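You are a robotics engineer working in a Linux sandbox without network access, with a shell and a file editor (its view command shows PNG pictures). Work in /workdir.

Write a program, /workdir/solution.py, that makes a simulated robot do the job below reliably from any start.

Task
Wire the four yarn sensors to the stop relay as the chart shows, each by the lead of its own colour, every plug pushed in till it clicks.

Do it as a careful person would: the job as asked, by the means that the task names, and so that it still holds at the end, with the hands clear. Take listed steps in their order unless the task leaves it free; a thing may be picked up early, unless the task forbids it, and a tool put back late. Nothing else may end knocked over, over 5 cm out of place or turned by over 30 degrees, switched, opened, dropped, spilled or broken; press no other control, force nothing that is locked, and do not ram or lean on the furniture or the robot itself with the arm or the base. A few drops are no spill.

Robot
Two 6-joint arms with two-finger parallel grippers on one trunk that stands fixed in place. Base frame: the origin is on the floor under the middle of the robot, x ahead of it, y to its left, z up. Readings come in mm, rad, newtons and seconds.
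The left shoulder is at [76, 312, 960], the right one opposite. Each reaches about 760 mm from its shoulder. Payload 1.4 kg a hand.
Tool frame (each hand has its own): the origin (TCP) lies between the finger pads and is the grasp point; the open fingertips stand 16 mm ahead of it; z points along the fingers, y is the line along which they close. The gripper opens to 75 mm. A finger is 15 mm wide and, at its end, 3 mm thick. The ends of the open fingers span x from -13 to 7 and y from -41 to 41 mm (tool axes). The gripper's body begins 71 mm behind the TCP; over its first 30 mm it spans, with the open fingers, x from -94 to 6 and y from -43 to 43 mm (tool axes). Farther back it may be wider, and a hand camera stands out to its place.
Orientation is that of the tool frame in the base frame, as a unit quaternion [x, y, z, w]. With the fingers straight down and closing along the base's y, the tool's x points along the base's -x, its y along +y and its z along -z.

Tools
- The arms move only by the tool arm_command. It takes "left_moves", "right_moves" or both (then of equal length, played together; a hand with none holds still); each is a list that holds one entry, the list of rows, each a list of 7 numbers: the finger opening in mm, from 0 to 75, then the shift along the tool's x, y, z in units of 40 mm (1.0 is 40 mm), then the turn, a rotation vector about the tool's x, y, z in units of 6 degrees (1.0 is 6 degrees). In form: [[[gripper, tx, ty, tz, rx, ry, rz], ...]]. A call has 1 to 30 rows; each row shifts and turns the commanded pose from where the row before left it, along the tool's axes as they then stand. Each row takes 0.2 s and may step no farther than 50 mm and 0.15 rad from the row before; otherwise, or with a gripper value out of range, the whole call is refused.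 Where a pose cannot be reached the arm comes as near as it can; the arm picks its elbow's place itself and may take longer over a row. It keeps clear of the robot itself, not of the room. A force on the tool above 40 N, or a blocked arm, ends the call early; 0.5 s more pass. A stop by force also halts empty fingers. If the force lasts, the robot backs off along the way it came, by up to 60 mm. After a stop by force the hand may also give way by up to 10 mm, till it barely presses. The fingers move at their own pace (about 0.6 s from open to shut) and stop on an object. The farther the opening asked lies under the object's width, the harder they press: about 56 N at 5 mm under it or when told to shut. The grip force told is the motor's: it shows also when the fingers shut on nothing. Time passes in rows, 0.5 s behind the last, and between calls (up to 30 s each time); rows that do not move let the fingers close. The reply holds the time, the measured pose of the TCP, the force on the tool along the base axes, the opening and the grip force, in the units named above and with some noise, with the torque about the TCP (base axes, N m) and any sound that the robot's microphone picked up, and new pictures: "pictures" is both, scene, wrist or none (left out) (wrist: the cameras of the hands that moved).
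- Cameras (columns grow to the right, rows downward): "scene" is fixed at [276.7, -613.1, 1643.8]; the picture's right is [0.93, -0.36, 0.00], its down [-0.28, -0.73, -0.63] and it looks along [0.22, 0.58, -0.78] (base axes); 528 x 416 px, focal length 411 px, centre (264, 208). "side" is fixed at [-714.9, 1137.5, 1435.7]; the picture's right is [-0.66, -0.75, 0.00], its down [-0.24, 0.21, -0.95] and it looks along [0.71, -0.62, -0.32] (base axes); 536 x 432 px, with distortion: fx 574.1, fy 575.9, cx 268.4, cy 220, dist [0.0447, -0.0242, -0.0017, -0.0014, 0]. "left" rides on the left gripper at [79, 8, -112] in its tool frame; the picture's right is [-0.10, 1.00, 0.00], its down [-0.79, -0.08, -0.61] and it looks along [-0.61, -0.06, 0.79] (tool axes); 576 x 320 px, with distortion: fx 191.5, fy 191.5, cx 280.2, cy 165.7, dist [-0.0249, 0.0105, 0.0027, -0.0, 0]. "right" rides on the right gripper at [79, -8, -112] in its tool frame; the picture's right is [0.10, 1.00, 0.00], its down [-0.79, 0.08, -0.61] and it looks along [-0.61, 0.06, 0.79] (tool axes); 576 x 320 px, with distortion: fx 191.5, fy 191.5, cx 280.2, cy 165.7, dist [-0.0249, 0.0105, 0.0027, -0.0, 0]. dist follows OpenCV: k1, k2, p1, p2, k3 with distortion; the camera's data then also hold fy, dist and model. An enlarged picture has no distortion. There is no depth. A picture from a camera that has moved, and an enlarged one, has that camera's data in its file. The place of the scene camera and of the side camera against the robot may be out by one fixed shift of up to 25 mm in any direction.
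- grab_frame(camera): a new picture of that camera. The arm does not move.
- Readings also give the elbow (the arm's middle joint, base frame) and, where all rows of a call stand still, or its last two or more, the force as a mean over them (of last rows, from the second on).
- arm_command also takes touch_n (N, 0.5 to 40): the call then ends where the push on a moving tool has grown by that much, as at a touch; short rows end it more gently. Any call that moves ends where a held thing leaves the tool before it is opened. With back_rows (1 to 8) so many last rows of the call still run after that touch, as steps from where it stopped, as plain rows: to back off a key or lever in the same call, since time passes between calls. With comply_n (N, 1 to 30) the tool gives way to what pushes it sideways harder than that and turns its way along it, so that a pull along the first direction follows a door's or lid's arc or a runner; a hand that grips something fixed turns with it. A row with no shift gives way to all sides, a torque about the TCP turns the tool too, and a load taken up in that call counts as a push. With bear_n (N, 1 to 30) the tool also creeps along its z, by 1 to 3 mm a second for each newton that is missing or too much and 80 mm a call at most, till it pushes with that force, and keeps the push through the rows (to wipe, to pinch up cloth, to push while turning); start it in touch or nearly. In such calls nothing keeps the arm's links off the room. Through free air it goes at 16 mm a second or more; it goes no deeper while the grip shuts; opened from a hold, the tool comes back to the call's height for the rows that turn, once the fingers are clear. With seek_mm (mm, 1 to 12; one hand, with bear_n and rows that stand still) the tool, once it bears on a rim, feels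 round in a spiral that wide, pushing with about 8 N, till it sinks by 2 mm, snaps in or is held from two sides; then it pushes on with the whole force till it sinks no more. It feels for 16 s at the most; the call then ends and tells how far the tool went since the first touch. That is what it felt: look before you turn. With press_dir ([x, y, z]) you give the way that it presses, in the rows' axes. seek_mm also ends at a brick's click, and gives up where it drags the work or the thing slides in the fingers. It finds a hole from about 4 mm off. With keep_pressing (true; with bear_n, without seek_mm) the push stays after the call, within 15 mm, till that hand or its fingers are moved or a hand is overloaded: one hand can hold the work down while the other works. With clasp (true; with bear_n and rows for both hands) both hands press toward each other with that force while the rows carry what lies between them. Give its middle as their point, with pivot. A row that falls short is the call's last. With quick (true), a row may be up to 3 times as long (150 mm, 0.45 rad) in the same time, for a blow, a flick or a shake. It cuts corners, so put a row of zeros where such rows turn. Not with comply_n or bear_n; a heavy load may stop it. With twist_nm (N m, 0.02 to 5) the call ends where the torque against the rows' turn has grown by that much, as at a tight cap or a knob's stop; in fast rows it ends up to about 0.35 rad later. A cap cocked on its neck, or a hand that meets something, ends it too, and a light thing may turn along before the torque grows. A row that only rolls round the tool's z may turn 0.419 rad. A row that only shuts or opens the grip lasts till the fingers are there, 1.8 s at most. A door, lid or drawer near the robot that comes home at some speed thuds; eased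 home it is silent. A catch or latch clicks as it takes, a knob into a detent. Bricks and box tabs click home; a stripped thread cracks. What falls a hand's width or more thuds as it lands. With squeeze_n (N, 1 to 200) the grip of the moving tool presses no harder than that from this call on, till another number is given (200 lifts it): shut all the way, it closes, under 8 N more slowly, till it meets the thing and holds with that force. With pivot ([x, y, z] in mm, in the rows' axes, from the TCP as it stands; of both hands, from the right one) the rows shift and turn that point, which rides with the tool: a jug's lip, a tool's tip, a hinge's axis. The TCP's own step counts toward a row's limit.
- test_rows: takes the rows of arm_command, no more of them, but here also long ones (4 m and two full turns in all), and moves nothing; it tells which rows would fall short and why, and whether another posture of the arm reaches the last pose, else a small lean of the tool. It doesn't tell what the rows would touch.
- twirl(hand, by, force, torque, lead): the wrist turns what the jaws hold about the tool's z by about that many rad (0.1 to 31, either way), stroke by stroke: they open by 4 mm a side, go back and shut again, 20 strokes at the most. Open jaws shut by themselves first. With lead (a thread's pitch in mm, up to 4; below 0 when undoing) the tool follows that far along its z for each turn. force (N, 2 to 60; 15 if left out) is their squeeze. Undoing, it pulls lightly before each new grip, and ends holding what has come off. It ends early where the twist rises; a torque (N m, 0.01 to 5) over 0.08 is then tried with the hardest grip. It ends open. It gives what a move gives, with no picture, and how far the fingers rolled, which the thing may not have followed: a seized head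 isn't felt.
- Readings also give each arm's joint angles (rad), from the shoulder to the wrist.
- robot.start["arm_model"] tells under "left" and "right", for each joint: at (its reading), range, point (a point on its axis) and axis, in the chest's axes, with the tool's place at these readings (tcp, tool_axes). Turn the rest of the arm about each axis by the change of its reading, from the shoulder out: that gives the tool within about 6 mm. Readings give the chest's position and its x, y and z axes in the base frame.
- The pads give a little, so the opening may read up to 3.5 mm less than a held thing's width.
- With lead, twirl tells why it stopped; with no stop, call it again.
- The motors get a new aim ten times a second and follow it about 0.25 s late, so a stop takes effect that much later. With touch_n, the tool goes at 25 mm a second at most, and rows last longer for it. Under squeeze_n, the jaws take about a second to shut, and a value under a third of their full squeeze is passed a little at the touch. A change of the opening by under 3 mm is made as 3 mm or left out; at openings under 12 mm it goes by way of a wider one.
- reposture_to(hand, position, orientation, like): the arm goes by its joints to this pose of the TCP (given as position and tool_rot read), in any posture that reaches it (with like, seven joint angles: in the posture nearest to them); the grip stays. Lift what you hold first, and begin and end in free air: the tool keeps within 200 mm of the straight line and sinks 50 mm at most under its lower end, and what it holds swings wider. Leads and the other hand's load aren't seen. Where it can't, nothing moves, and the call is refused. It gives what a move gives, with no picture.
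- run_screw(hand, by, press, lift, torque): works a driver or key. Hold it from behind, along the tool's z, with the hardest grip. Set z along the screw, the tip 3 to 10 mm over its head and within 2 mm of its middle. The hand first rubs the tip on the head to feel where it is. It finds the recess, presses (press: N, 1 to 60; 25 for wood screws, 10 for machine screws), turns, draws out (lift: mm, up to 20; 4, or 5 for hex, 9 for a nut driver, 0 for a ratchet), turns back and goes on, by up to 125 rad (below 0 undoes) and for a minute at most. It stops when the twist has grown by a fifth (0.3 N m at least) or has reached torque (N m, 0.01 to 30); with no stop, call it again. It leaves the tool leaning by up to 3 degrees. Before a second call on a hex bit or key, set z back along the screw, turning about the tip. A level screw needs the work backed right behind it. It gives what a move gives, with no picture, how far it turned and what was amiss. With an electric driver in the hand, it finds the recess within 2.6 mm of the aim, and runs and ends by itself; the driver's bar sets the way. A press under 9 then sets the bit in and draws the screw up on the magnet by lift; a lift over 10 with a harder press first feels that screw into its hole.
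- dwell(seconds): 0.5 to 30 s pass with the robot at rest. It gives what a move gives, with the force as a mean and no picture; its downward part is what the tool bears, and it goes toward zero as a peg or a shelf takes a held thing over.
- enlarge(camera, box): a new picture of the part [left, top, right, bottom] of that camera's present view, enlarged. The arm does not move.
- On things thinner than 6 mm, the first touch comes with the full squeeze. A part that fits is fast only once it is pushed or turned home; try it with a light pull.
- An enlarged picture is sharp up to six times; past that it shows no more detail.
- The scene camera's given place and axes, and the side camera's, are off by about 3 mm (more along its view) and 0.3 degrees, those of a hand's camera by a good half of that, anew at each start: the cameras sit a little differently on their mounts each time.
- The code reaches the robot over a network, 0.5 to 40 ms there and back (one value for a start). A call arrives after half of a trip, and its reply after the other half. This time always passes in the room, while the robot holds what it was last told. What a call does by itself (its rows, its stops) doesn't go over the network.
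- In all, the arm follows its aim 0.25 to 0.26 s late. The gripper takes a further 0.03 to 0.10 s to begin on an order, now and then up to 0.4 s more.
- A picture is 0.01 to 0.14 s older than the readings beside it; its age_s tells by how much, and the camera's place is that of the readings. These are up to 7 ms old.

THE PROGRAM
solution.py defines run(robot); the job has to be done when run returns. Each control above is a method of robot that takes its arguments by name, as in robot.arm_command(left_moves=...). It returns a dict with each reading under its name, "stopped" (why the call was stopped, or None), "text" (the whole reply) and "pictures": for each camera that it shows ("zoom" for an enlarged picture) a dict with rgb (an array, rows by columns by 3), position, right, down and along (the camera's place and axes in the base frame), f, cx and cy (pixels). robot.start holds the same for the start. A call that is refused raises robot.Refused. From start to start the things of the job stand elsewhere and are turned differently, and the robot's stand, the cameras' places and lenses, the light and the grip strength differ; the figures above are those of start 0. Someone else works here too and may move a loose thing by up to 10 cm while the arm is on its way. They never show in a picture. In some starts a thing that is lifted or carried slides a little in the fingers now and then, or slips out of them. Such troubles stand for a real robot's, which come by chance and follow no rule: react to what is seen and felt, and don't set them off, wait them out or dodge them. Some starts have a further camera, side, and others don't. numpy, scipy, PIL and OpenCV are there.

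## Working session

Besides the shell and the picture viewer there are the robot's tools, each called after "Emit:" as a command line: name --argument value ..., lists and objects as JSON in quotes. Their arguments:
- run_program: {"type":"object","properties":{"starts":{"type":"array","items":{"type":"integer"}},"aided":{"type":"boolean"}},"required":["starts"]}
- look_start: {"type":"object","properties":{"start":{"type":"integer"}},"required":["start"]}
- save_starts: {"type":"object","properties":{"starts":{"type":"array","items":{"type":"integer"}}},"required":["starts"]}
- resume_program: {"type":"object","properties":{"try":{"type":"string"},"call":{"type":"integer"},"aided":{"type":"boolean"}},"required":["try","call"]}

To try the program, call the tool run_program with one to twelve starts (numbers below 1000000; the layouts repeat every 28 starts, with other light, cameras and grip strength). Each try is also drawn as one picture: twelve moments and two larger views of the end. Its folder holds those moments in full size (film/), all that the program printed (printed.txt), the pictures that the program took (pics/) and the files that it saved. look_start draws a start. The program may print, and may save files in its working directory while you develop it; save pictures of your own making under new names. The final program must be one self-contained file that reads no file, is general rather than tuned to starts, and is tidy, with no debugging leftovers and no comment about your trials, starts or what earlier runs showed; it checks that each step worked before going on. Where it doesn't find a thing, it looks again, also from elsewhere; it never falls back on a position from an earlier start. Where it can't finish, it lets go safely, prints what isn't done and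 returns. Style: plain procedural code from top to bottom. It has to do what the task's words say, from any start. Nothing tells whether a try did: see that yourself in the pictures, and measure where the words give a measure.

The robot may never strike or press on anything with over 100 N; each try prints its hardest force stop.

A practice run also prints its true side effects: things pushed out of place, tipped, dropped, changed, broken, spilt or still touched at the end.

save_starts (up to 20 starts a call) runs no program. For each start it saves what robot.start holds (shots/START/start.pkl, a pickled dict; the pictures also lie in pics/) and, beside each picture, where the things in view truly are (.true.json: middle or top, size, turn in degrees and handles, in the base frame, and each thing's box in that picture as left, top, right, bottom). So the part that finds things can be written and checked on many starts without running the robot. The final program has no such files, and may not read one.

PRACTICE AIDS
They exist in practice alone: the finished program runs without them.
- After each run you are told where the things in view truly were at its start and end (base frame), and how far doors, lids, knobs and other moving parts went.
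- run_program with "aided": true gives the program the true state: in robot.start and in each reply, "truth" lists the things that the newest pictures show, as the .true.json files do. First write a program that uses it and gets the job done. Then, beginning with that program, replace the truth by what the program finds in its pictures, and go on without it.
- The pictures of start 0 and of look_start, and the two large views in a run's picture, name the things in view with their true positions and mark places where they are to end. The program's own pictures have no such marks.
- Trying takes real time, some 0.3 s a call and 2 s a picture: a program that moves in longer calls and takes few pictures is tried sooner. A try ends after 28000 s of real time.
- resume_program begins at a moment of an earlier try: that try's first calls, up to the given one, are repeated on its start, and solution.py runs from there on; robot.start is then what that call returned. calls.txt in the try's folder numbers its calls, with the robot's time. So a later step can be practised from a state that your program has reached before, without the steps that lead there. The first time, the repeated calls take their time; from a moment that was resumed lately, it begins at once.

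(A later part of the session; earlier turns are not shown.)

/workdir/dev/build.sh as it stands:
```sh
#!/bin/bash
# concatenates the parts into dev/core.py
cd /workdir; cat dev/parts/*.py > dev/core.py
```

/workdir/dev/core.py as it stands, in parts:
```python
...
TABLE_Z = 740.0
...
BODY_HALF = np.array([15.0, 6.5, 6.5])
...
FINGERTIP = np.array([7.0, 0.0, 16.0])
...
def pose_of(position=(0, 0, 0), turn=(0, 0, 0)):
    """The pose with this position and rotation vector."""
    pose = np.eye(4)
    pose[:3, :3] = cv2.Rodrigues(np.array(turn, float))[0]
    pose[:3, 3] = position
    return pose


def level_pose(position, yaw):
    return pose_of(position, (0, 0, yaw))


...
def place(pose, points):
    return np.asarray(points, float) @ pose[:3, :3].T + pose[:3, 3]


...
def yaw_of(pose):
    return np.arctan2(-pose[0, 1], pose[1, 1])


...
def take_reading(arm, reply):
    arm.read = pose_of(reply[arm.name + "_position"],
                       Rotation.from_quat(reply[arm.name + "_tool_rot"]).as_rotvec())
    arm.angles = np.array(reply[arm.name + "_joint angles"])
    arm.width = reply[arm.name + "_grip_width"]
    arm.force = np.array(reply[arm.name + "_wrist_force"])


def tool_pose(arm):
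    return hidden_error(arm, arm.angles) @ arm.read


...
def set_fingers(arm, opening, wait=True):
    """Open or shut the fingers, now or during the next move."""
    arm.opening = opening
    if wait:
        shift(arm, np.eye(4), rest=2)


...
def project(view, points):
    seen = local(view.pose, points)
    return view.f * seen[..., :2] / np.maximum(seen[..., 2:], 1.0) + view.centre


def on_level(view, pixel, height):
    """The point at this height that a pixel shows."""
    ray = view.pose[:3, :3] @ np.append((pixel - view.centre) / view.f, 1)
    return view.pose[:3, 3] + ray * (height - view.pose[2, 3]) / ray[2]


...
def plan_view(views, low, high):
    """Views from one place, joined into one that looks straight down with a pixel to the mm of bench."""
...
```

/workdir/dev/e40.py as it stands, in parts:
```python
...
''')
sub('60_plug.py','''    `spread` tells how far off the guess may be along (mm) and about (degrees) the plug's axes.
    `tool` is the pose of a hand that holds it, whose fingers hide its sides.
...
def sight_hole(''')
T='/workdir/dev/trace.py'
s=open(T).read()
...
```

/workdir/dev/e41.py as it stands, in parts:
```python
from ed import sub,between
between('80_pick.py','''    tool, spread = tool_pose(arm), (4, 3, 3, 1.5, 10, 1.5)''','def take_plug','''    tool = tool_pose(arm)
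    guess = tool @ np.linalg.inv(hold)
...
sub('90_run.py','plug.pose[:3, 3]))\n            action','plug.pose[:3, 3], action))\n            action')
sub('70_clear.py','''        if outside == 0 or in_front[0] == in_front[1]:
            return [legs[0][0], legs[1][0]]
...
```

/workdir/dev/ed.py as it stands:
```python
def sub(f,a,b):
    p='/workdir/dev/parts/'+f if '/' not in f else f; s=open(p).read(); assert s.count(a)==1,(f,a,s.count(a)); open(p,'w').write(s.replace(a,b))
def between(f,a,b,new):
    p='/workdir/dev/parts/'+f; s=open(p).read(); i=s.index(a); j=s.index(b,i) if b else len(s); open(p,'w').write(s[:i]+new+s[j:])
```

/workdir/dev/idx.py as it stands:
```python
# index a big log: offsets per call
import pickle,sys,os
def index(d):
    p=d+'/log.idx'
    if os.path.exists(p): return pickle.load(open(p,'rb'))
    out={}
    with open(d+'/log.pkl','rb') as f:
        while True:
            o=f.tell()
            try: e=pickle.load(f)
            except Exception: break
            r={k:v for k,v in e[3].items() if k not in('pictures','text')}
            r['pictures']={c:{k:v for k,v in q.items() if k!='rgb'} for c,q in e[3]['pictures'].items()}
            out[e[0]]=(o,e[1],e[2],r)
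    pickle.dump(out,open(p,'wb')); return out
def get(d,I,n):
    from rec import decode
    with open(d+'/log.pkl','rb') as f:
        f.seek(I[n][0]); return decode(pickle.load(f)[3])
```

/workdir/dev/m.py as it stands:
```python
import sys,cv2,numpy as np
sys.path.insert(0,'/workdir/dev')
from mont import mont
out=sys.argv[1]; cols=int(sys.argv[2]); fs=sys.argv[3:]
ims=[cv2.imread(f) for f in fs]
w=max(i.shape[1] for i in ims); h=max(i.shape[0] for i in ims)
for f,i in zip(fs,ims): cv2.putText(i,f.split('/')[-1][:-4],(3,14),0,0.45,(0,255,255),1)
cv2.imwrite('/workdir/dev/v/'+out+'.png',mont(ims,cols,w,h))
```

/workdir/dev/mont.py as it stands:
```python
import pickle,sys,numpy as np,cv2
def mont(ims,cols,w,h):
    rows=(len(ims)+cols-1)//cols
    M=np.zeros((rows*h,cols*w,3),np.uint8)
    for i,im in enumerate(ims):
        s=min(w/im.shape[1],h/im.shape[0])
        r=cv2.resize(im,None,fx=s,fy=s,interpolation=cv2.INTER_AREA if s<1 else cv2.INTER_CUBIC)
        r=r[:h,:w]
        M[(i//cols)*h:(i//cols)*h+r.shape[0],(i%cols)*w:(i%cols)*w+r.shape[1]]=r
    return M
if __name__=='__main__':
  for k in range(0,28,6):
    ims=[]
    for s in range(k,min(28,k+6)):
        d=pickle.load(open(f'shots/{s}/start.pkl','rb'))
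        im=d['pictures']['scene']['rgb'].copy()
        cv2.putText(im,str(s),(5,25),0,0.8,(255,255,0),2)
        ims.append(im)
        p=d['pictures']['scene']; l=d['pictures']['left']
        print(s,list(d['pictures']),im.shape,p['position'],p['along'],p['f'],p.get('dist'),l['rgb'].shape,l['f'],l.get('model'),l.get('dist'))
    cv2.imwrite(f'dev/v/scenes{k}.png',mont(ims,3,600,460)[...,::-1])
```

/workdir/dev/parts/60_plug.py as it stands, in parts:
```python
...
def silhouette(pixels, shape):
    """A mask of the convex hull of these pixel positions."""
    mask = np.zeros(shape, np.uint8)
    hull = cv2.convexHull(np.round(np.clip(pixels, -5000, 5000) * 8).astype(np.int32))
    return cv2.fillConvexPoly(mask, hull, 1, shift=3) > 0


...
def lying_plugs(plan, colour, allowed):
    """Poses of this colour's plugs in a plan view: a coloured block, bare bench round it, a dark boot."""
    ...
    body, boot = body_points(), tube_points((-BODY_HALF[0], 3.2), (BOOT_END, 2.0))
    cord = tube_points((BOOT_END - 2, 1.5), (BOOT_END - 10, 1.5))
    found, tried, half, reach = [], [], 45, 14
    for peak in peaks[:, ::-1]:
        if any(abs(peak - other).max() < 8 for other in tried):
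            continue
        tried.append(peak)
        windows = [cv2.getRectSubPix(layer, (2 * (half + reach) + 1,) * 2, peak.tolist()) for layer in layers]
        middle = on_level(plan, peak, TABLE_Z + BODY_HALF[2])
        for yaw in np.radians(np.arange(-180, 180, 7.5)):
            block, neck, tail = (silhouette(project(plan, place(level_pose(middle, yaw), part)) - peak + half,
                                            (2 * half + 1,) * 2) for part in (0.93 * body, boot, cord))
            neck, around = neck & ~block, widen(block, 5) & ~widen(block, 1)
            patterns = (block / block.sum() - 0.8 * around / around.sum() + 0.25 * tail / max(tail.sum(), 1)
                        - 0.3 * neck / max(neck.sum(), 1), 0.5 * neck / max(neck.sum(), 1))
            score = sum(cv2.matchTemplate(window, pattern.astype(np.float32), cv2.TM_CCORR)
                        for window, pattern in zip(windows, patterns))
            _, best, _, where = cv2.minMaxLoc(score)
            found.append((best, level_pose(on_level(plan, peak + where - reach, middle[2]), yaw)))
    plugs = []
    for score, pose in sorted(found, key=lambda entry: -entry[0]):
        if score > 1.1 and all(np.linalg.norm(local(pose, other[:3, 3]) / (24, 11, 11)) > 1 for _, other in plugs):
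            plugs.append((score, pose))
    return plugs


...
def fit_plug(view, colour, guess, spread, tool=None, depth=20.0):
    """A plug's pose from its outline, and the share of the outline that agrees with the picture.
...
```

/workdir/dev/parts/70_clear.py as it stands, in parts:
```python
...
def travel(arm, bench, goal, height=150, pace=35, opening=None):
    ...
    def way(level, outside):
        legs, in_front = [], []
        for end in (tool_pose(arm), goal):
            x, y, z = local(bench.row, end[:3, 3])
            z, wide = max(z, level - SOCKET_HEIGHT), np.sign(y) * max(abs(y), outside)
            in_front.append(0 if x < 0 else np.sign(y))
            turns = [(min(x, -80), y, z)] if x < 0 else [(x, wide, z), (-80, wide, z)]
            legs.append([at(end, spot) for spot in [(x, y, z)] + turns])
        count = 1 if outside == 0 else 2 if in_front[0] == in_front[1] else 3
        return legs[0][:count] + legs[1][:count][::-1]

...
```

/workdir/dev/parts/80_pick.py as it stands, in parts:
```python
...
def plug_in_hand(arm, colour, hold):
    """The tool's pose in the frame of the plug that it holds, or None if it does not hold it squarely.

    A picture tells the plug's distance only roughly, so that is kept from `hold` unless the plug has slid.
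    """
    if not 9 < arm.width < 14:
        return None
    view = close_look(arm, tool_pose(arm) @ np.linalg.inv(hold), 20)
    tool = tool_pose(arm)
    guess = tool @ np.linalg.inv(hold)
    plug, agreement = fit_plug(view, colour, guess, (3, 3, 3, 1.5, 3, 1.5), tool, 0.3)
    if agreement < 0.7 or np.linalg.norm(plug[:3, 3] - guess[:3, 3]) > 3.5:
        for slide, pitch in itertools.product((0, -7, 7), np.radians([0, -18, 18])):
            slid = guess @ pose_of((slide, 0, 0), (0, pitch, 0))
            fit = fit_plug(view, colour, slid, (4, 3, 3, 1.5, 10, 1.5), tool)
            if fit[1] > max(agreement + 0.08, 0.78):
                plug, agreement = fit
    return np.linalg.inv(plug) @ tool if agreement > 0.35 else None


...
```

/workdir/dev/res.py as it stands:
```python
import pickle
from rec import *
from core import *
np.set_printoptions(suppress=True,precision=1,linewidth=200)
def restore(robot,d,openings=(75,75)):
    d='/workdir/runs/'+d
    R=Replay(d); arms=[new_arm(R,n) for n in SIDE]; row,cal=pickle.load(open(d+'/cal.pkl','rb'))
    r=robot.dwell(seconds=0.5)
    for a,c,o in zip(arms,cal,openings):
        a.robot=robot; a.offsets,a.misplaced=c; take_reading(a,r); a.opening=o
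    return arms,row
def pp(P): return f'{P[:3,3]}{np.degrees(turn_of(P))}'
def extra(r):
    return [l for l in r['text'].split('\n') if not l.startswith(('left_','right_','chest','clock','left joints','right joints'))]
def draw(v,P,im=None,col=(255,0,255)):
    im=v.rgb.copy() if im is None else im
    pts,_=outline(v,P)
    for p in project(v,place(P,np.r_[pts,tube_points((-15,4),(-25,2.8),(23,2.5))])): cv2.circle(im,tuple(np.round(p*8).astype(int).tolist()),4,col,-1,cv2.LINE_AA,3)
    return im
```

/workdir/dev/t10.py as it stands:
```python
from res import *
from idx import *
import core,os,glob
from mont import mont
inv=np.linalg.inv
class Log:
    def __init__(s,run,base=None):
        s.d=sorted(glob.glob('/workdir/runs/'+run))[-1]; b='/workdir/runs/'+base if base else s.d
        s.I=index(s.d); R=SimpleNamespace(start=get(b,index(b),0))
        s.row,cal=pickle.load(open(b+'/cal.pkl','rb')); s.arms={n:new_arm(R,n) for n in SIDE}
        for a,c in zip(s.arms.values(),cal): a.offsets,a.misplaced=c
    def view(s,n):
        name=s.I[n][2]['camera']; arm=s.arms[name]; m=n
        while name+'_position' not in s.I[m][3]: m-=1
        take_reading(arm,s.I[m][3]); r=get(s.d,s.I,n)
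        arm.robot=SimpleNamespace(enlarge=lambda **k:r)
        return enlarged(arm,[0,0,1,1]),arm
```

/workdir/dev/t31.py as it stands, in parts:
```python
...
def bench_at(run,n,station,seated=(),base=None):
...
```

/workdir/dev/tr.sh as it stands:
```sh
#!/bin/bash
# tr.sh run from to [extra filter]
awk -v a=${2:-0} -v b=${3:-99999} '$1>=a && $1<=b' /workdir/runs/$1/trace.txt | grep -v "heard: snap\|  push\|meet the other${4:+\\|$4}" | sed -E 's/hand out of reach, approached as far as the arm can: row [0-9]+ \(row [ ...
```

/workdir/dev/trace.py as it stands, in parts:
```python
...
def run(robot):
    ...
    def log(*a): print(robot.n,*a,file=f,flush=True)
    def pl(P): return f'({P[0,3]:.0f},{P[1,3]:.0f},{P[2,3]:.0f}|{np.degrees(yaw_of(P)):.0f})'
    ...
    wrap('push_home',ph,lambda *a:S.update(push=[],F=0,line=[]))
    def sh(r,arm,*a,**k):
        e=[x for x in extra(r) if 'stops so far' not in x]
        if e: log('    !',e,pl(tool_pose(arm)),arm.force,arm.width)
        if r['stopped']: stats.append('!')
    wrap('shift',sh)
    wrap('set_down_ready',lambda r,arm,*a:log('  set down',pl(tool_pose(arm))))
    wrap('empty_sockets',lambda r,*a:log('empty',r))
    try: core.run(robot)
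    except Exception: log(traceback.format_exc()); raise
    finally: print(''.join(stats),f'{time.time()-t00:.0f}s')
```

```bash
cd /workdir/dev && cat > e42.py <<'EOF'
from ed import sub,between
sub('80_pick.py','max(agreement + 0.08, 0.78)','max(agreement + 0.08 + abs(slide) / 50, 0.78)')
sub('70_clear.py','(-80, wide, z)','(-105, wide, z)')
T='/workdir/dev/trace.py'
sub(T,"    try: core.run(robot)\n","""    P=float(open('/workdir/dev/drop.txt').read()); rng=np.random.default_rng(int(abs(robot.start['left_position'][0])*10)); mv=core.move
    def dropping(arm,pose,**k):
        if k.get('pace')==18 and arm.opening==0 and arm.width>9 and S.get('drops',0)<4 and rng.random()<P:
            S['drops']=S.get('drops',0)+1
            r=dict(mv(arm,between(tool_pose(arm),pose,rng.random()),**k)); core.set_fingers(arm,20.); core.set_fingers(arm,0.)
            log('  TEST DROP',pl(tool_pose(arm)),arm.width); stats.append('v'); r['stopped']='left the tool'; return r
        return mv(arm,pose,**k)
    core.move=dropping
    try: core.run(robot)
""")
EOF
python3 e42.py && bash build.sh && echo 0.12 > drop.txt && echo 900 > cap.txt
```

```text
(no output)
```

Emit:
run_program --starts '[29,30,31,33]'

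```text
start 29: the program ran to its end; ended at 857 s after 891 calls; force stops 0; side effects: none; picture: runs/024_start29/film.png
truly, at the start (base frame, mm): red lead middle [492.0, 422.0, 742.0]; red plug middle [627.0, 442.0, 746.0], turned -91.0 degrees; red plug middle [626.0, 396.0, 746.0], turned -91.0 degrees; yellow lead middle [468.0, 230.0, 742.0]; yellow plug middle [575.0, 312.0, 746.0], turned -56.0 degrees; yellow plug middle [601.0, 274.0, 746.0], turned -56.0 degrees; green lead middle [600.0, -426.0, 745.0]; green plug middle [715.0, -356.0, 746.0], turned -69.0 degrees; green plug middle [732.0, -399.0, 746.0], turned -69.0 degrees; blue lead middle [521.0, -422.0, 742.0]; blue plug middle [658.0, -421.0, 746.0], turned -99.0 degrees; blue plug middle [651.0, -466.0, 746.0], turned -99.0 degrees
truly, at the end (base frame, mm): red lead middle [369.0, 62.0, 756.0]; red plug middle [475.0, -28.0, 780.0], turned -90.0 degrees; red plug middle [475.0, 178.0, 780.0], turned -89.0 degrees; yellow lead middle [434.0, -6.0, 757.0]; yellow plug middle [474.0, 104.0, 780.0], turned -89.0 degrees; yellow plug middle [475.0, -117.0, 780.0], turned -91.0 degrees; green lead middle [356.0, -103.0, 759.0]; green plug middle [473.0, -204.0, 780.0], turned -91.0 degrees; green plug middle [386.0, -13.0, 755.0], turned -56.0 degrees; blue lead middle [438.0, -179.0, 772.0]; blue plug middle [474.0, -72.0, 780.0], turned -90.0 degrees; blue plug middle [474.0, -278.0, 780.0], turned -91.0 degrees
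Not done: the green sensor to channel 1
 y+16 y+16 rv r+13 rv r+16 g+13 b+13 b+16 gL g-3v gt gD gt gt gLt gD gt gD gLt gt gt gLt gD 1897s

start 30: the program ran to its end; ended at 534 s after 473 calls; force stops 0; side effects: none; picture: runs/024_start30/film.png
truly, at the start (base frame, mm): red lead middle [596.0, 260.0, 747.0]; red plug middle [691.0, 351.0, 746.0], turned -56.0 degrees; red plug middle [716.0, 313.0, 746.0], turned -56.0 degrees; yellow lead middle [539.0, 293.0, 742.0]; yellow plug middle [673.0, 262.0, 746.0], turned -113.0 degrees; yellow plug middle [655.0, 220.0, 746.0], turned -113.0 degrees; green lead middle [468.0, -434.0, 742.0]; green plug middle [573.0, -347.0, 746.0], turned -60.0 degrees; green plug middle [596.0, -387.0, 746.0], turned -60.0 degrees; blue lead middle [546.0, -358.0, 744.0]; blue plug middle [682.0, -374.0, 746.0], turned -114.0 degrees; blue plug middle [663.0, -416.0, 746.0], turned -114.0 degrees
truly, at the end (base frame, mm): red lead middle [378.0, 73.0, 760.0]; red plug middle [474.0, -27.0, 779.0], turned -91.0 degrees; red plug middle [475.0, 178.0, 779.0], turned -89.0 degrees; yellow lead middle [371.0, -2.0, 753.0]; yellow plug middle [474.0, -117.0, 780.0], turned -92.0 degrees; yellow plug middle [475.0, 104.0, 780.0], turned -89.0 degrees; green lead middle [391.0, -100.0, 757.0]; green plug middle [474.0, -204.0, 780.0], turned -91.0 degrees; green plug middle [474.0, 17.0, 780.0], turned -89.0 degrees; blue lead middle [407.0, -146.0, 762.0]; blue plug middle [474.0, -72.0, 779.0], turned -91.0 degrees; blue plug middle [475.0, -278.0, 780.0], turned -90.0 degrees
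Wired, all plugs clicked: red to 2, yellow to 4, green to 1, blue to 3
 yv rt rv yv y+13 y+13 r+16 rv r+13 g+13 g+13 b+16 b+13 1205s

start 31: the program ran to its end; ended at 520 s after 458 calls; force stops 0; side effects: none; picture: runs/024_start31/film.png
truly, at the start (base frame, mm): red lead middle [487.0, 491.0, 742.0]; red plug middle [624.0, 486.0, 746.0], turned -102.0 degrees; red plug middle [614.0, 441.0, 746.0], turned -102.0 degrees; yellow lead middle [419.0, 351.0, 742.0]; yellow plug middle [557.0, 356.0, 746.0], turned -97.0 degrees; yellow plug middle [551.0, 311.0, 746.0], turned -97.0 degrees; green lead middle [572.0, -355.0, 743.0]; green plug middle [673.0, -263.0, 746.0], turned -58.0 degrees; green plug middle [698.0, -302.0, 746.0], turned -58.0 degrees; blue lead middle [456.0, -380.0, 742.0]; blue plug middle [590.0, -402.0, 746.0], turned -109.0 degrees; blue plug middle [575.0, -446.0, 746.0], turned -101.0 degrees
truly, at the end (base frame, mm): red lead middle [369.0, 131.0, 755.0]; red plug middle [475.0, 23.0, 780.0], turned -91.0 degrees; red plug middle [474.0, 228.0, 779.0], turned -89.0 degrees; yellow lead middle [370.0, 45.0, 754.0]; yellow plug middle [474.0, -67.0, 779.0], turned -91.0 degrees; yellow plug middle [475.0, 154.0, 780.0], turned -90.0 degrees; green lead middle [393.0, -55.0, 759.0]; green plug middle [475.0, -154.0, 780.0], turned -91.0 degrees; green plug middle [475.0, 67.0, 780.0], turned -89.0 degrees; blue lead middle [384.0, -114.0, 762.0]; blue plug middle [474.0, -228.0, 780.0], turned -90.0 degrees; blue plug middle [474.0, -22.0, 780.0], turned -92.0 degrees
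Wired, all plugs clicked: red to 2, yellow to 4, green to 1, blue to 3
 y+13 y+13 r+16 r+13 gv g+13 gt gt gL g+16 bv b+13 b+13 1116s

start 33: the program ran to its end; ended at 562 s after 518 calls; force stops 0; side effects: none; picture: runs/024_start33/film.png
truly, at the start (base frame, mm): red lead middle [440.0, 383.0, 743.0]; red plug middle [571.0, 426.0, 746.0], turned -82.0 degrees; red plug middle [577.0, 380.0, 746.0], turned -82.0 degrees; yellow lead middle [519.0, 353.0, 742.0]; yellow plug middle [657.0, 337.0, 746.0], turned -107.0 degrees; yellow plug middle [642.0, 293.0, 746.0], turned -107.0 degrees; green lead middle [589.0, -287.0, 742.0]; green plug middle [728.0, -308.0, 746.0], turned -122.0 degrees; green plug middle [703.0, -346.0, 746.0], turned -122.0 degrees; blue lead middle [427.0, -399.0, 742.0]; blue plug middle [562.0, -424.0, 746.0], turned -110.0 degrees; blue plug middle [546.0, -468.0, 746.0], turned -110.0 degrees
truly, at the end (base frame, mm): red lead middle [366.0, 127.0, 759.0]; red plug middle [475.0, 23.0, 780.0], turned -91.0 degrees; red plug middle [475.0, 228.0, 780.0], turned -89.0 degrees; yellow lead middle [369.0, 42.0, 762.0]; yellow plug middle [474.0, 154.0, 780.0], turned -89.0 degrees; yellow plug middle [475.0, -67.0, 780.0], turned 89.0 degrees; green lead middle [371.0, -42.0, 766.0]; green plug middle [474.0, 67.0, 780.0], turned 93.0 degrees; green plug middle [475.0, -154.0, 780.0], turned -91.0 degrees; blue lead middle [367.0, -125.0, 761.0]; blue plug middle [475.0, -228.0, 780.0], turned -90.0 degrees; blue plug middle [475.0, -23.0, 780.0], turned -90.0 degrees
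Wired, all plugs clicked: red to 2, yellow to 4, green to 1, blue to 3
 yv yv y+13 yv r+13 rv r+13 y+16 g+13 g-3+16 b+13 b+16 1199s
```

```bash
cd /workdir; dev/tr.sh 024_start29 395 640 "  plan \|\[\]" | cut -c1-150 | head -70; cd dev; python3 - <<'EOF'
import re
T=open('/workdir/runs/024_start29/trace.txt').read()
print(re.findall(r'(\d+)   take FAILED',T), re.findall(r'(\d+)   take FAILED',open('/workdir/runs/024_start31/trace.txt').read()),re.findall(r'(\d+)   take FAILED',open('/workdir/runs/024_start30/trace.txt').read()))
EOF
```

```text
397    fit (390,-122,767|-159) [-0.1 -0.7  0.1][-0.2 -1.8  0.3] 0.73
397   hand 12.3 (([ 5.9,  0.7, -5.6]), -22)
402   set down (409,-68,798|108)
413  survey right 1 ['g(516,-311|-142)1.16']
418  survey right 2 ['g(434,-102|-165)1.13']
431 empty {np.float64(67.5)}
434 empty set()
472  survey right 1 ['g(363,-327|7)1.55']
472 PLUG_IN r green (363,-327|7) tilt 36 lean,skew [0. 0.] 0.0 67.5
475    fit (362,-330,753|10) [-18.1   0.    6.1][0.8 3.6 2.6] 0.63
478    fit (364,-330,750|9) [ 2.2 -0.3 -2.3][ 1.4 13.2 -0.5] 0.83
483    fit (358,-329,768|9) [-1.6  1.5 -3.6][0.7 0.8 0.3] 0.45
483    fit (358,-329,772|9) [-1.8  1.2  0.3][ 0.3 19.8  0.3] 0.79
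483    fit (360,-329,771|10) [ 0.2  1.6 -0.6][-0.5  9.3  1.1] 0.31
483    fit (358,-329,772|9) [-1.8  1.1 -0.3][0.3 1.8 0.3] 0.79
483    fit (350,-330,770|10) [-2.3  1.5 -2.2][ 0.7 -6.6  0.6] 0.37
483    fit (350,-330,769|9) [-3.7  1.5 -2. ][ 0.4  4.8 -0.4] 0.33
483    fit (358,-329,772|9) [4.7 1.1 1.9][0.2 1.9 0.3] 0.79
483    fit (367,-328,772|9) [ 0.1  0.8 -0.3][ 0.   3.7 -0.5] 0.33
483    fit (367,-329,772|9) [0. 0. 0.][0. 0. 0.] 0.0
483    fit (358,-329,772|9) [-8.3  1.2 -2.4][0.4 1.8 0.3] 0.8
483   hand 12.1 (([-2.4, -1.2, -7.3]), 56)
487    fit (402,18,795|-0) [-0.3 -0.1  0. ][ 0.4  0.2 -0.1] 0.74
487   hand 12.1 (([-2.1, -1.2, -7.4]), 56)
498   approach 0 0.0 3(-2.9,-1.3,-0.9) 3(-1.7,-1.1,-1.6) ok
501   touch 0h(5.7,2.9,-5.7) False 3
506   TEST DROP (423,10,813|-0) 0.0
524  survey right 2 ['g(433,11|-0)1.26']
524 PLUG_IN r green (433,11|-0) tilt 36 lean,skew [0. 0.] 0.0 67.5
527   take FAILED 24.2
543  survey right 2 ['g(433,11|-0)1.24']
543 DRAG_READY r green (364,7,742|9) tilt 25 lean,skew [0. 0.] 70.0 67.5
555   set down (308,-53,802|-0)
571  survey right 2 ['g(386,8|38)1.14']
571 PLUG_IN r green (386,8|38) tilt 36 lean,skew [0. 0.] 0.0 67.5
574   take FAILED 24.4
590  survey right 2 ['g(386,7|38)1.14']
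590 PLUG_IN r green (386,7|38) tilt 36 lean,skew [0. 0.] 0.0 67.5
593   take FAILED 24.2
609  survey right 2 ['g(386,7|38)1.17']
609 LAY_READY r green (386,7|38) tilt 20 lean,skew [0. 0.] 0.0 67.5
612    fit (381,4,750|45) [-12.4   0.2   3.9][ 5.6  2.  -0.1] 0.59
615    fit (377,-3,751|40) [-7.7 -1.7  1.1][ 0.9 -0.4 -4.8] 0.56
620    fit (376,-7,768|40) [0.2 0.7 0.3][-0.1  1.9  0.7] 0.28
620    fit (377,-6,768|41) [1.6 0.8 0.5][-0.4  8.3  0.8] 0.36
620    fit (379,-9,769|39) [ 1.6 -2.4  0.8][ 0.1 -3.2 -0.3] 0.14
620    fit (376,-7,767|41) [ 0.7  0.7 -0.2][-0.8 17.6  0.7] 0.48
620    fit (369,-13,766|40) [-1.9  0.7 -1.8][ 0.4 -2.5  0.2] 0.23
620    fit (368,-14,765|40) [-3.5  0.7 -2. ][0.1 1.3 0.3] 0.21
620    fit (375,-9,765|40) [ 6.1  0.6 -1.4][-0.1 -1.5  0.5] 0.45
620    fit (382,-4,768|40) [0. 0. 0.][ 0. -0.  0.] 0.0
620    fit (382,-4,768|40) [ 0.  0. -0.][-0. -0. -0.] 0.0
620    fit (381,-3,768|40) [-0.3  1.2  0.3][-0.2  5.4 -0.1] 0.54
620   hand 12.1 False
622   take FAILED 24.2
638  survey right 2 ['g(386,13|53)1.16']
638 DRAG_READY r green (348,-17,742|17) tilt 25 lean,skew [0. 0.] 50.0 67.5
['527', '574', '593', '622', '669', '716', '767', '786', '805'] ['273', '283'] ['67']
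```

```bash
cd /workdir/dev; python3 - <<'EOF'
from t10 import *
ims=[]
for run,ns in (('024_start29',(475,483,527,574,612,615,620,669,767)),('024_start31',(273,283)),('024_start30',(67,))):
    L=Log(run)
    for n in ns:
        while L.I[n][1]!='enlarge': n-=1
        im=L.view(n)[0].rgb[...,::-1].copy(); cv2.putText(im,f'{run[-2:]} {n}',(3,20),0,0.7,(0,255,255),2); ims.append(im)
cv2.imwrite('v/a.png',mont(ims,4,460,256))
EOF
./tr.sh 024_start31 255 300 "  plan \|\[\]" | cut -c1-150; ./tr.sh 024_start30 56 68 "  plan \|\[\]" | cut -c1-150
```

```text
256   approach 0 0.0 5h(-7.8,-1.2,-3.4) 4h(-3.0,0.4,-1.4) ok
262   touch 4(3.4,0.2,1.0) 4(11.3,0.5,-0.6) True 13
270  survey right 0 ['g(687,-300|23)1.39', 'b(576,-390|-30)1.53', 'b(569,-447|-0)1.52']
270 PLUG_IN r green (687,-300|23) tilt 36 lean,skew [0. 0.] 0.0 67.5
271     ! ['right : the arm is stretched; short by 6.0 mm and 0.0 rad)'] (679,-306,901|22) [-3.5 -0.4  0.5] 24.0
273   take FAILED 24.0
279  survey right 0 ['g(688,-299|23)1.40', 'b(576,-389|-30)1.51', 'b(569,-446|-0)1.50']
279 PLUG_IN r green (688,-299|23) tilt 36 lean,skew [0. 0.] 0.0 67.5
282    fit (691,-301,745|20) [-3.5  0.1 -1.3][ 1.7 -0.8 -2.8] 0.97
283   take FAILED 24.0
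289  survey right 0 ['g(687,-300|23)1.40', 'b(575,-390|-30)1.54', 'b(568,-447|-0)1.51']
289 LAY_READY r green (687,-300|23) tilt 36 lean,skew [0. 0.] 0.0 67.5
292    fit (689,-301,744|19) [-1.6 -0.4 -2.9][ 1.7 -1.1 -3.1] 0.99
295    fit (689,-302,745|19) [-0.9 -0.7  1. ][-0.9 -0.3  0.1] 0.95
300    fit (681,-299,755|20) [-0.2  3.   0.1][-0.3  2.   0.5] 1.0
300   hand 12.1 (([-5.5, -2.9, -6. ]), 38)
63  survey left 0 ['r(710,311|30)1.36', 'r(690,352|30)1.35', 'y(653,217|-23)1.28', 'y(673,261|-23)1.28']
63 PLUG_IN l red (710,311|30) tilt 42 lean,skew [  0. -12.] 0.0 228.0
66    fit (716,309,744|31) [-2.8 -0.2 -2.5][2.1 2.  1.2] 1.0
67   take FAILED 28.6
```

View /workdir/dev/v/a.png

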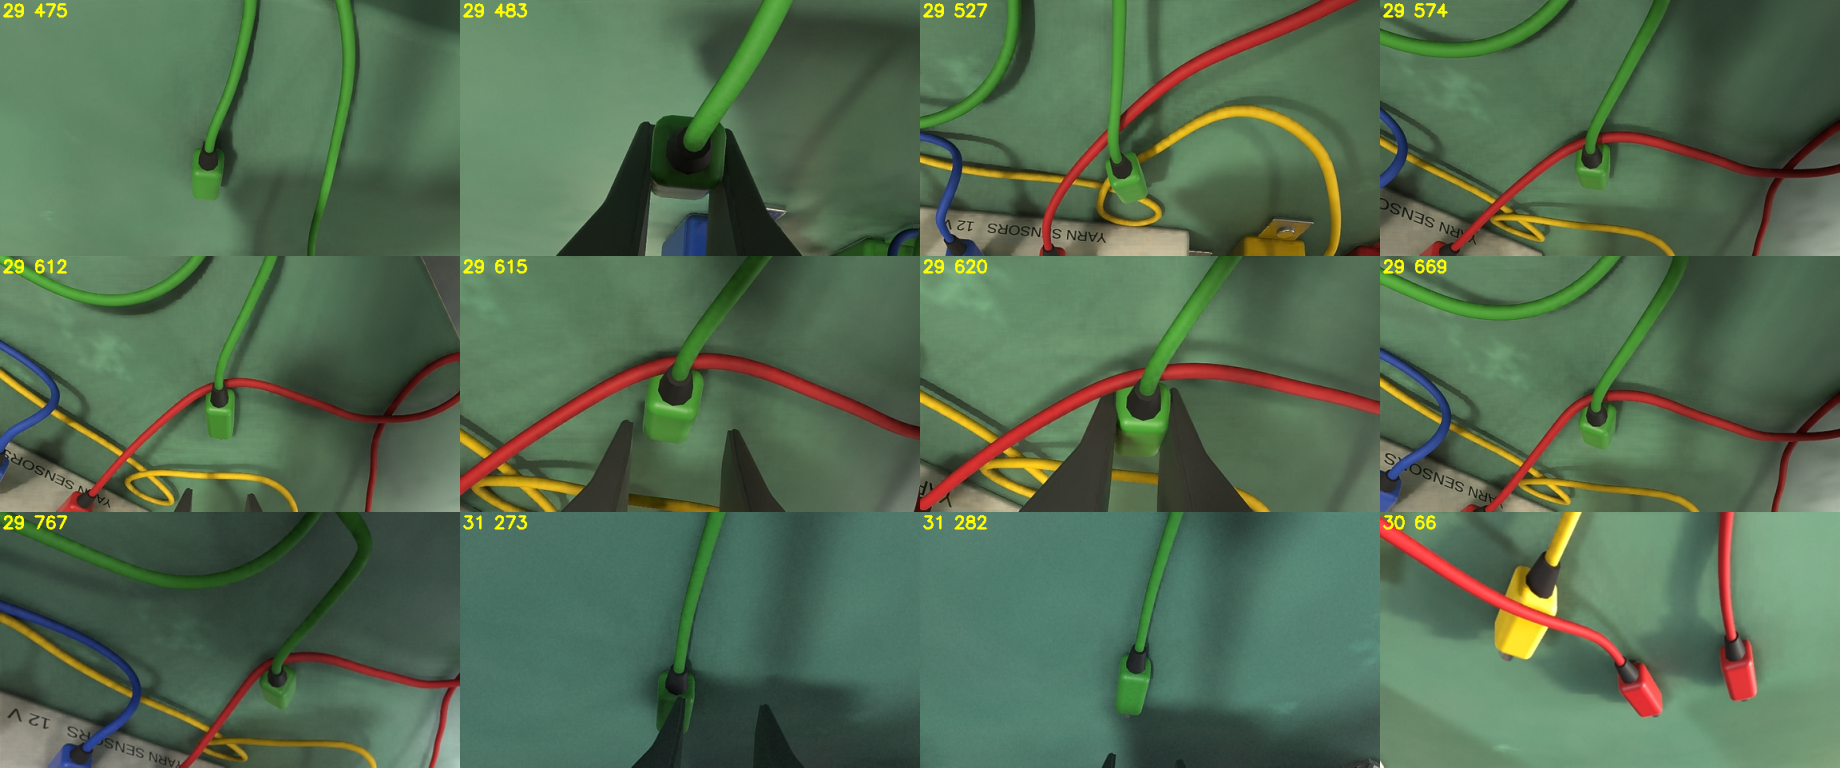

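```bash
cd /workdir/dev; cat > t35.py <<'EOF'
from t10 import *
import sys
def poses(run,a,b):
    L=Log(run)
    for n in range(a,b+1):
        k=L.I[n][2]; name='left' if 'left_moves' in k else 'right'
        if L.I[n][1]=='arm_command':
            arm=L.arms[name]; take_reading(arm,L.I[n][3]); T=tool_pose(arm); rows=np.array(k[name+'_moves'][0])
            print(n,name[0],'step',(T[:3,:3]@rows[:,1:4].sum(0)*40).round(),'tip',place(T,FINGERTIP).round(),round(np.degrees(yaw_of(T))),round(np.degrees(np.arccos(-T[2,2]))),arm.width,arm.force.round(),'j3 %.2f'%arm.angles[3])
if __name__=='__main__': poses(sys.argv[1],int(sys.argv[2]),int(sys.argv[3]))
EOF
python3 t35.py 024_start31 271 272;  python3 t35.py 024_start31 280 283; python3 t35.py 024_start30 64 67; ./tr.sh 024_start29 375 396 "\[\]" | cut -c1-150; python3 t35.py 024_start29 394 404; cd ../runs/024_start29; python3 ../../dev/m.py a 4 $(ls plan*.jpg | awk '$0>"plan0382" && $0<"plan0420"')
```

```text
271 r step [ 237.  113. -171.] tip [ 683. -304.  884.] 22 37 24.0 [-4. -0.  0.] j3 0.31
272 r step [-16.  -2. -87.] tip [ 662. -302.  765.] 23 32 24.0 [ 8. -0. -1.] j3 0.77
280 r step [ 236.  115. -168.] tip [ 683. -307.  874.] 22 36 24.0 [-5.  0. -1.] j3 0.39
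281 r step [ -8.   2. -78.] tip [ 678. -302.  784.] 23 35 24.0 [ 8. -1. -1.] j3 0.73
283 r step [  5.  -3. -26.] tip [ 689. -302.  775.] 20 37 24.0 [ 7. -0. -0.] j3 0.80
64 l step [ 286.   39. -133.] tip [702. 314. 870.] 18 41 28.6 [ 4.  0. -1.] j3 0.37
65 l step [  5. -11. -73.] tip [700. 310. 793.] 18 41 28.6 [-2.  0. -1.] j3 0.74
67 l step [ 13.  -6. -35.] tip [718. 306. 769.] 19 43 28.6 [ 4. -0. -1.] j3 0.61
388  survey right 2 ['g(396,-121|-158)1.42']
388   plan green (396,-121|-158) (np.float32(3.38), 'lay_ready')
388 LAY_READY r green (396,-121|-158) tilt -20 lean,skew [0. 0.] 0.0 67.5
391    fit (395,-120,748|-160) [ 3.5 -0.1  1.3][-0.5  1.4 -2.5] 0.93
393    fit (394,-121,749|-160) [1.1 0.5 1.6][-0.8  0.3  0.3] 0.89
394 r step [ -1.  -2. -16.] tip [ 389. -123.  744.] 20 20 24.4 [ 1. -0.  0.] j3 2.05
395 r step [0. 0. 0.] tip [ 389. -123.  744.] 20 20 12.3 [-1. -0.  1.] j3 2.06
396 r step [ 0.  0. 25.] tip [ 384. -125.  762.] 20 19 12.3 [ 0. -0. -1.] j3 2.04
398 r step [-0. -0. 21.] tip [ 385. -124.  784.] 20 19 12.1 [ 0. -1. -1.] j3 2.02
399 r step [-35.  51.   1.] tip [407. -59. 786.] 108 22 12.1 [-3. -1.  0.] j3 1.62
400 r step [ -0.   4. -42.] tip [409. -54. 746.] 108 22 12.1 [-2. -1.  1.] j3 1.64
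401 r step [0. 0. 0.] tip [407. -54. 746.] 108 22 24.2 [ 0. -1.  0.] j3 1.63
402 r step [  5. -17.  42.] tip [409. -69. 780.] 108 22 24.2 [ 2.  0. -0.] j3 1.61
403 r step [-3. -2. 92.] tip [409. -69. 874.] 108 22 24.2 [-1.  0. -1.] j3 1.45
404 r step [-227. -207.  186.] tip [ 436. -417. 1049.] 1 19 75.0 [ -4.   6. -10.] j3 0.95
```

View /workdir/dev/v/a.png

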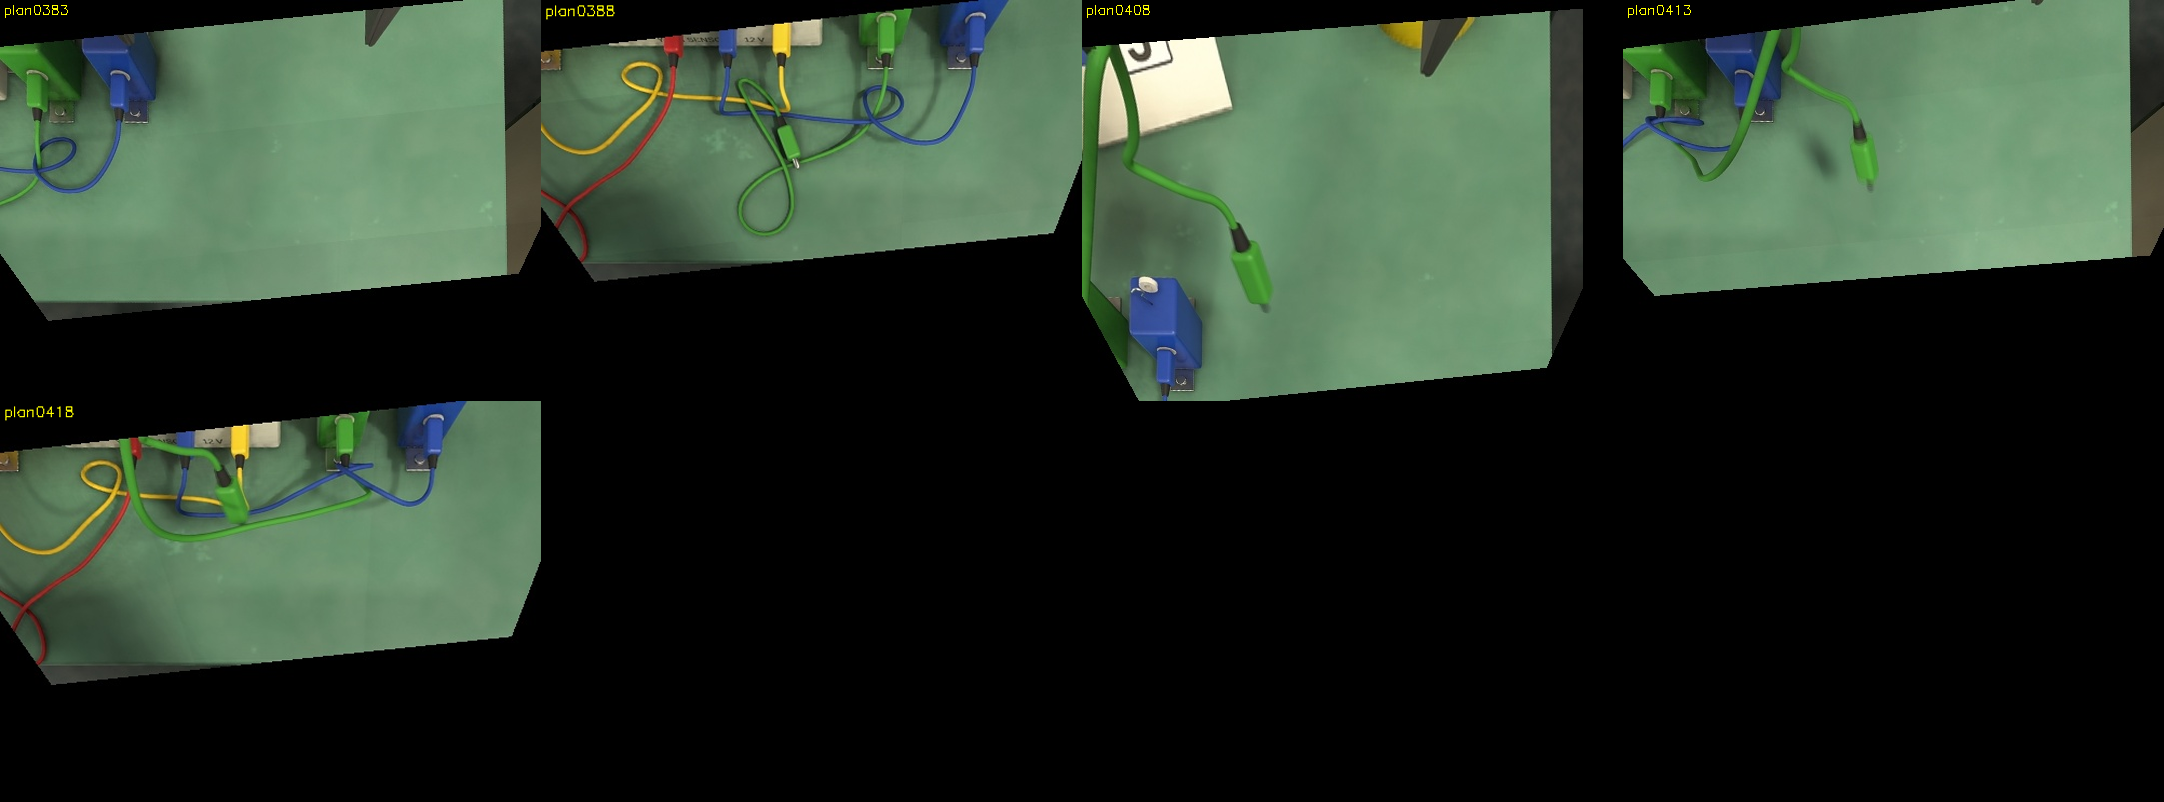

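```bash
cd /workdir/dev; ./tr.sh 024_start29 235 375 "\[\]\|   fit\|approach" | cut -c1-170; cd ../runs/024_start29; L=$(ls plan*.jpg | awk '$0>"plan0235" && $0<"plan0380"'); echo $L; python3 ../../dev/m.py a 4 $L
```

```text
245   touch 6(3.0,0.1,0.5) 6(11.0,-0.0,-0.6) True 16
254  survey right 0 ['g(730,-394|23)1.36', 'g(714,-352|23)1.33', 'b(659,-418|-7)1.39', 'b(650,-463|-7)1.26']
254   plan blue (659,-418|-7) (np.float32(0.55), 'plug_in')
254   plan green (730,-394|23) (np.float32(2.46), 'drag_ready')
254   plan green (714,-352|23) (np.float32(0.29), 'plug_in')
254   plan blue (650,-463|-7) (np.float32(0.69), 'plug_in')
254 PLUG_IN r green (714,-352|23) tilt 42 lean,skew [  0. -22.] 0.0 -154.0
265   hand 12.1 (([-6.3, -0.9, -7. ]), 44)
271   hand 12.1 (([-6.2, -0.8, -7. ]), 44)
288   touch 4(2.2,0.4,1.2) 4(10.2,0.2,-0.4) True 13
296  survey right 0 ['g(724,-403|-0)1.36', 'b(651,-465|-7)1.38', 'b(653,-400|-0)1.38']
296   plan blue (651,-465|-7) (np.float32(0.0), 'plug_in')
296   plan blue (653,-400|-0) (np.float32(0.95), 'plug_in')
296   plan green (724,-403|-0) (np.float32(2.47), 'drag_ready')
296 PLUG_IN r blue (651,-465|-7) tilt 36 lean,skew [0. 0.] 0.0 -228.0
307   hand 12.1 (([-4.6, -0.9, -4. ]), 38)
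311   hand 12.1 (([-4.5, -0.8, -4. ]), 38)
328   touch 3(3.0,-0.8,0.4) 4(15.5,0.2,9.4) True 13
336  survey right 0 ['g(723,-403|-0)1.33', 'b(648,-401|7)1.38']
336   plan blue (648,-401|7) (np.float32(0.79), 'plug_in')
336   plan green (723,-403|-0) (np.float32(2.09), 'drag_ready')
336 PLUG_IN r blue (648,-401|7) tilt 36 lean,skew [0. 0.] 0.0 -22.5
347   hand 12.1 (([-6.6, -0.8, -5.5]), 38)
352   hand 12.1 (([-6.5, -0.7, -5.5]), 38)
370   touch 4(2.9,-0.1,0.6) 4(10.8,0.1,-0.3) True 16
plan0254.jpg plan0296.jpg plan0336.jpg plan0378.jpg
```

View /workdir/dev/v/a.png

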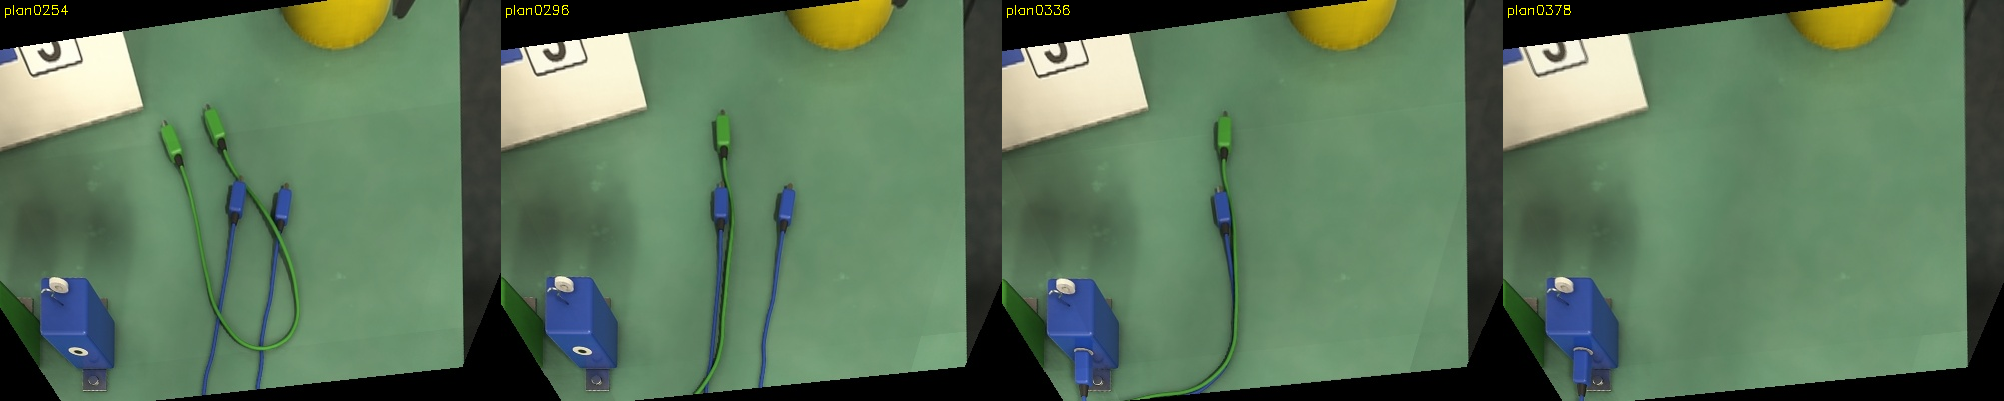

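```bash
cd /workdir/dev && cp -r parts parts_024 && cat > e43.py <<'EOF'
from ed import sub,between
between('60_plug.py','''        middle = on_level(plan, peak, TABLE_Z + BODY_HALF[2])''','''            neck, around =''','''        # A plug lies flat, or nose down where its cord is propped up.
        for (pitch, height), yaw in itertools.product(((0, 6.5), (0.45, 13)), np.radians(np.arange(-180, 180, 7.5))):
            turn = level_pose((0, 0, 0), yaw) @ pose_of(turn=(0, pitch, 0))
            pose = pose_of(on_level(plan, peak, TABLE_Z + height)) @ turn
            block, neck, tail = (silhouette(project(plan, place(pose, part)) - peak + half, (2 * half + 1,) * 2)
                                 for part in (0.93 * body, boot, cord))
''')
sub('60_plug.py','''found.append((best, level_pose(on_level(plan, peak + where - reach, middle[2]), yaw)))''',
 '''found.append((best - 0.15 * pitch, pose_of(on_level(plan, peak + where - reach, TABLE_Z + height)) @ turn))''')
EOF
python3 e43.py; bash build.sh; cat > t36.py <<'EOF'
from t31 import *
import time
def pit(P): return round(np.degrees(np.arcsin(-P[2,0])))
for run,n,col,xy in [('024_start29',n,'green',xy) for n,xy in ((475,(363,-327)),(527,(433,11)),(574,(386,8)),(612,(386,7)),(669,(386,7)),(767,(386,0)))]+[('024_start31',282,'green',(688,-299)),('024_start30',66,'red',(710,311)),('024_start29',391,'green',(396,-121)),('022_start9',265,'green',(602,-250)),('022_start21',545,'green',(440,-160))]:
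    v,arm=Log(run).view(n); plan=plan_view([v],np.array(xy)-70.,np.array(xy)+70.); t=time.time(); F=lying_plugs(plan,col,True); o=[]
    for s,P in F[:1]:
        Q,a=fit_plug(v,col,P,(10,10,4,8,12,8)); o.append(f'{s:.2f} {pl(P)} p{pit(P)} -> {pl(Q)} z{Q[2,3]:.0f} p{pit(Q)} a{a:.2f}')
    print(n,o,round(time.time()-t,1))
for n,st in ((524,2),(571,2),(638,2),(472,1),(254,0)):
    t=time.time(); L,arm,b,plugs=bench_at('024_start29',n,st,(228,154,-154,-228,22.5,-22.5,-67.5)); print(n,[(p.colour[0],pl(p.pose),pit(p.pose),round(p.score,2)) for p in plugs],round(time.time()-t,1))
EOF
python3 t36.py
```

```text
475 ['1.17 (380,-328|7) p0 -> (361,-331|9) z752 p15 a1.00'] 0.2
527 [] 0.2
574 [] 0.2
612 ['1.17 (381,4|45) p26 -> (379,2|42) z752 p25 a0.98'] 0.2
669 [] 0.2
767 [] 0.2
282 ['1.39 (693,-300|23) p0 -> (691,-301|20) z745 p-1 a0.97'] 0.5
66 ['1.22 (719,311|30) p0 -> (716,309|31) z744 p2 a1.00'] 0.5
391 ['1.43 (398,-120|-158) p0 -> (395,-120|-160) z748 p2 a0.93'] 0.4
265 ['1.42 (604,-250|7) p0 -> (602,-250|3) z744 p-2 a1.00'] 0.2
545 ['1.28 (447,-162|-180) p0 -> (442,-162|173) z746 p0 a0.69'] 2.4
524 [('g', '(427,8|15)', 26, 1.38)] 0.7
571 [('g', '(380,2|45)', 26, 1.28)] 0.3
638 [('g', '(381,5|53)', 26, 1.26)] 0.5
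472 [('g', '(363,-327|7)', 0, 1.55)] 0.6
254 [('g', '(730,-394|23)', 0, 1.36), ('g', '(714,-352|23)', 0, 1.33), ('b', '(659,-418|-7)', 0, 1.39), ('b', '(650,-463|-7)', 0, 1.26)] 1.6
```

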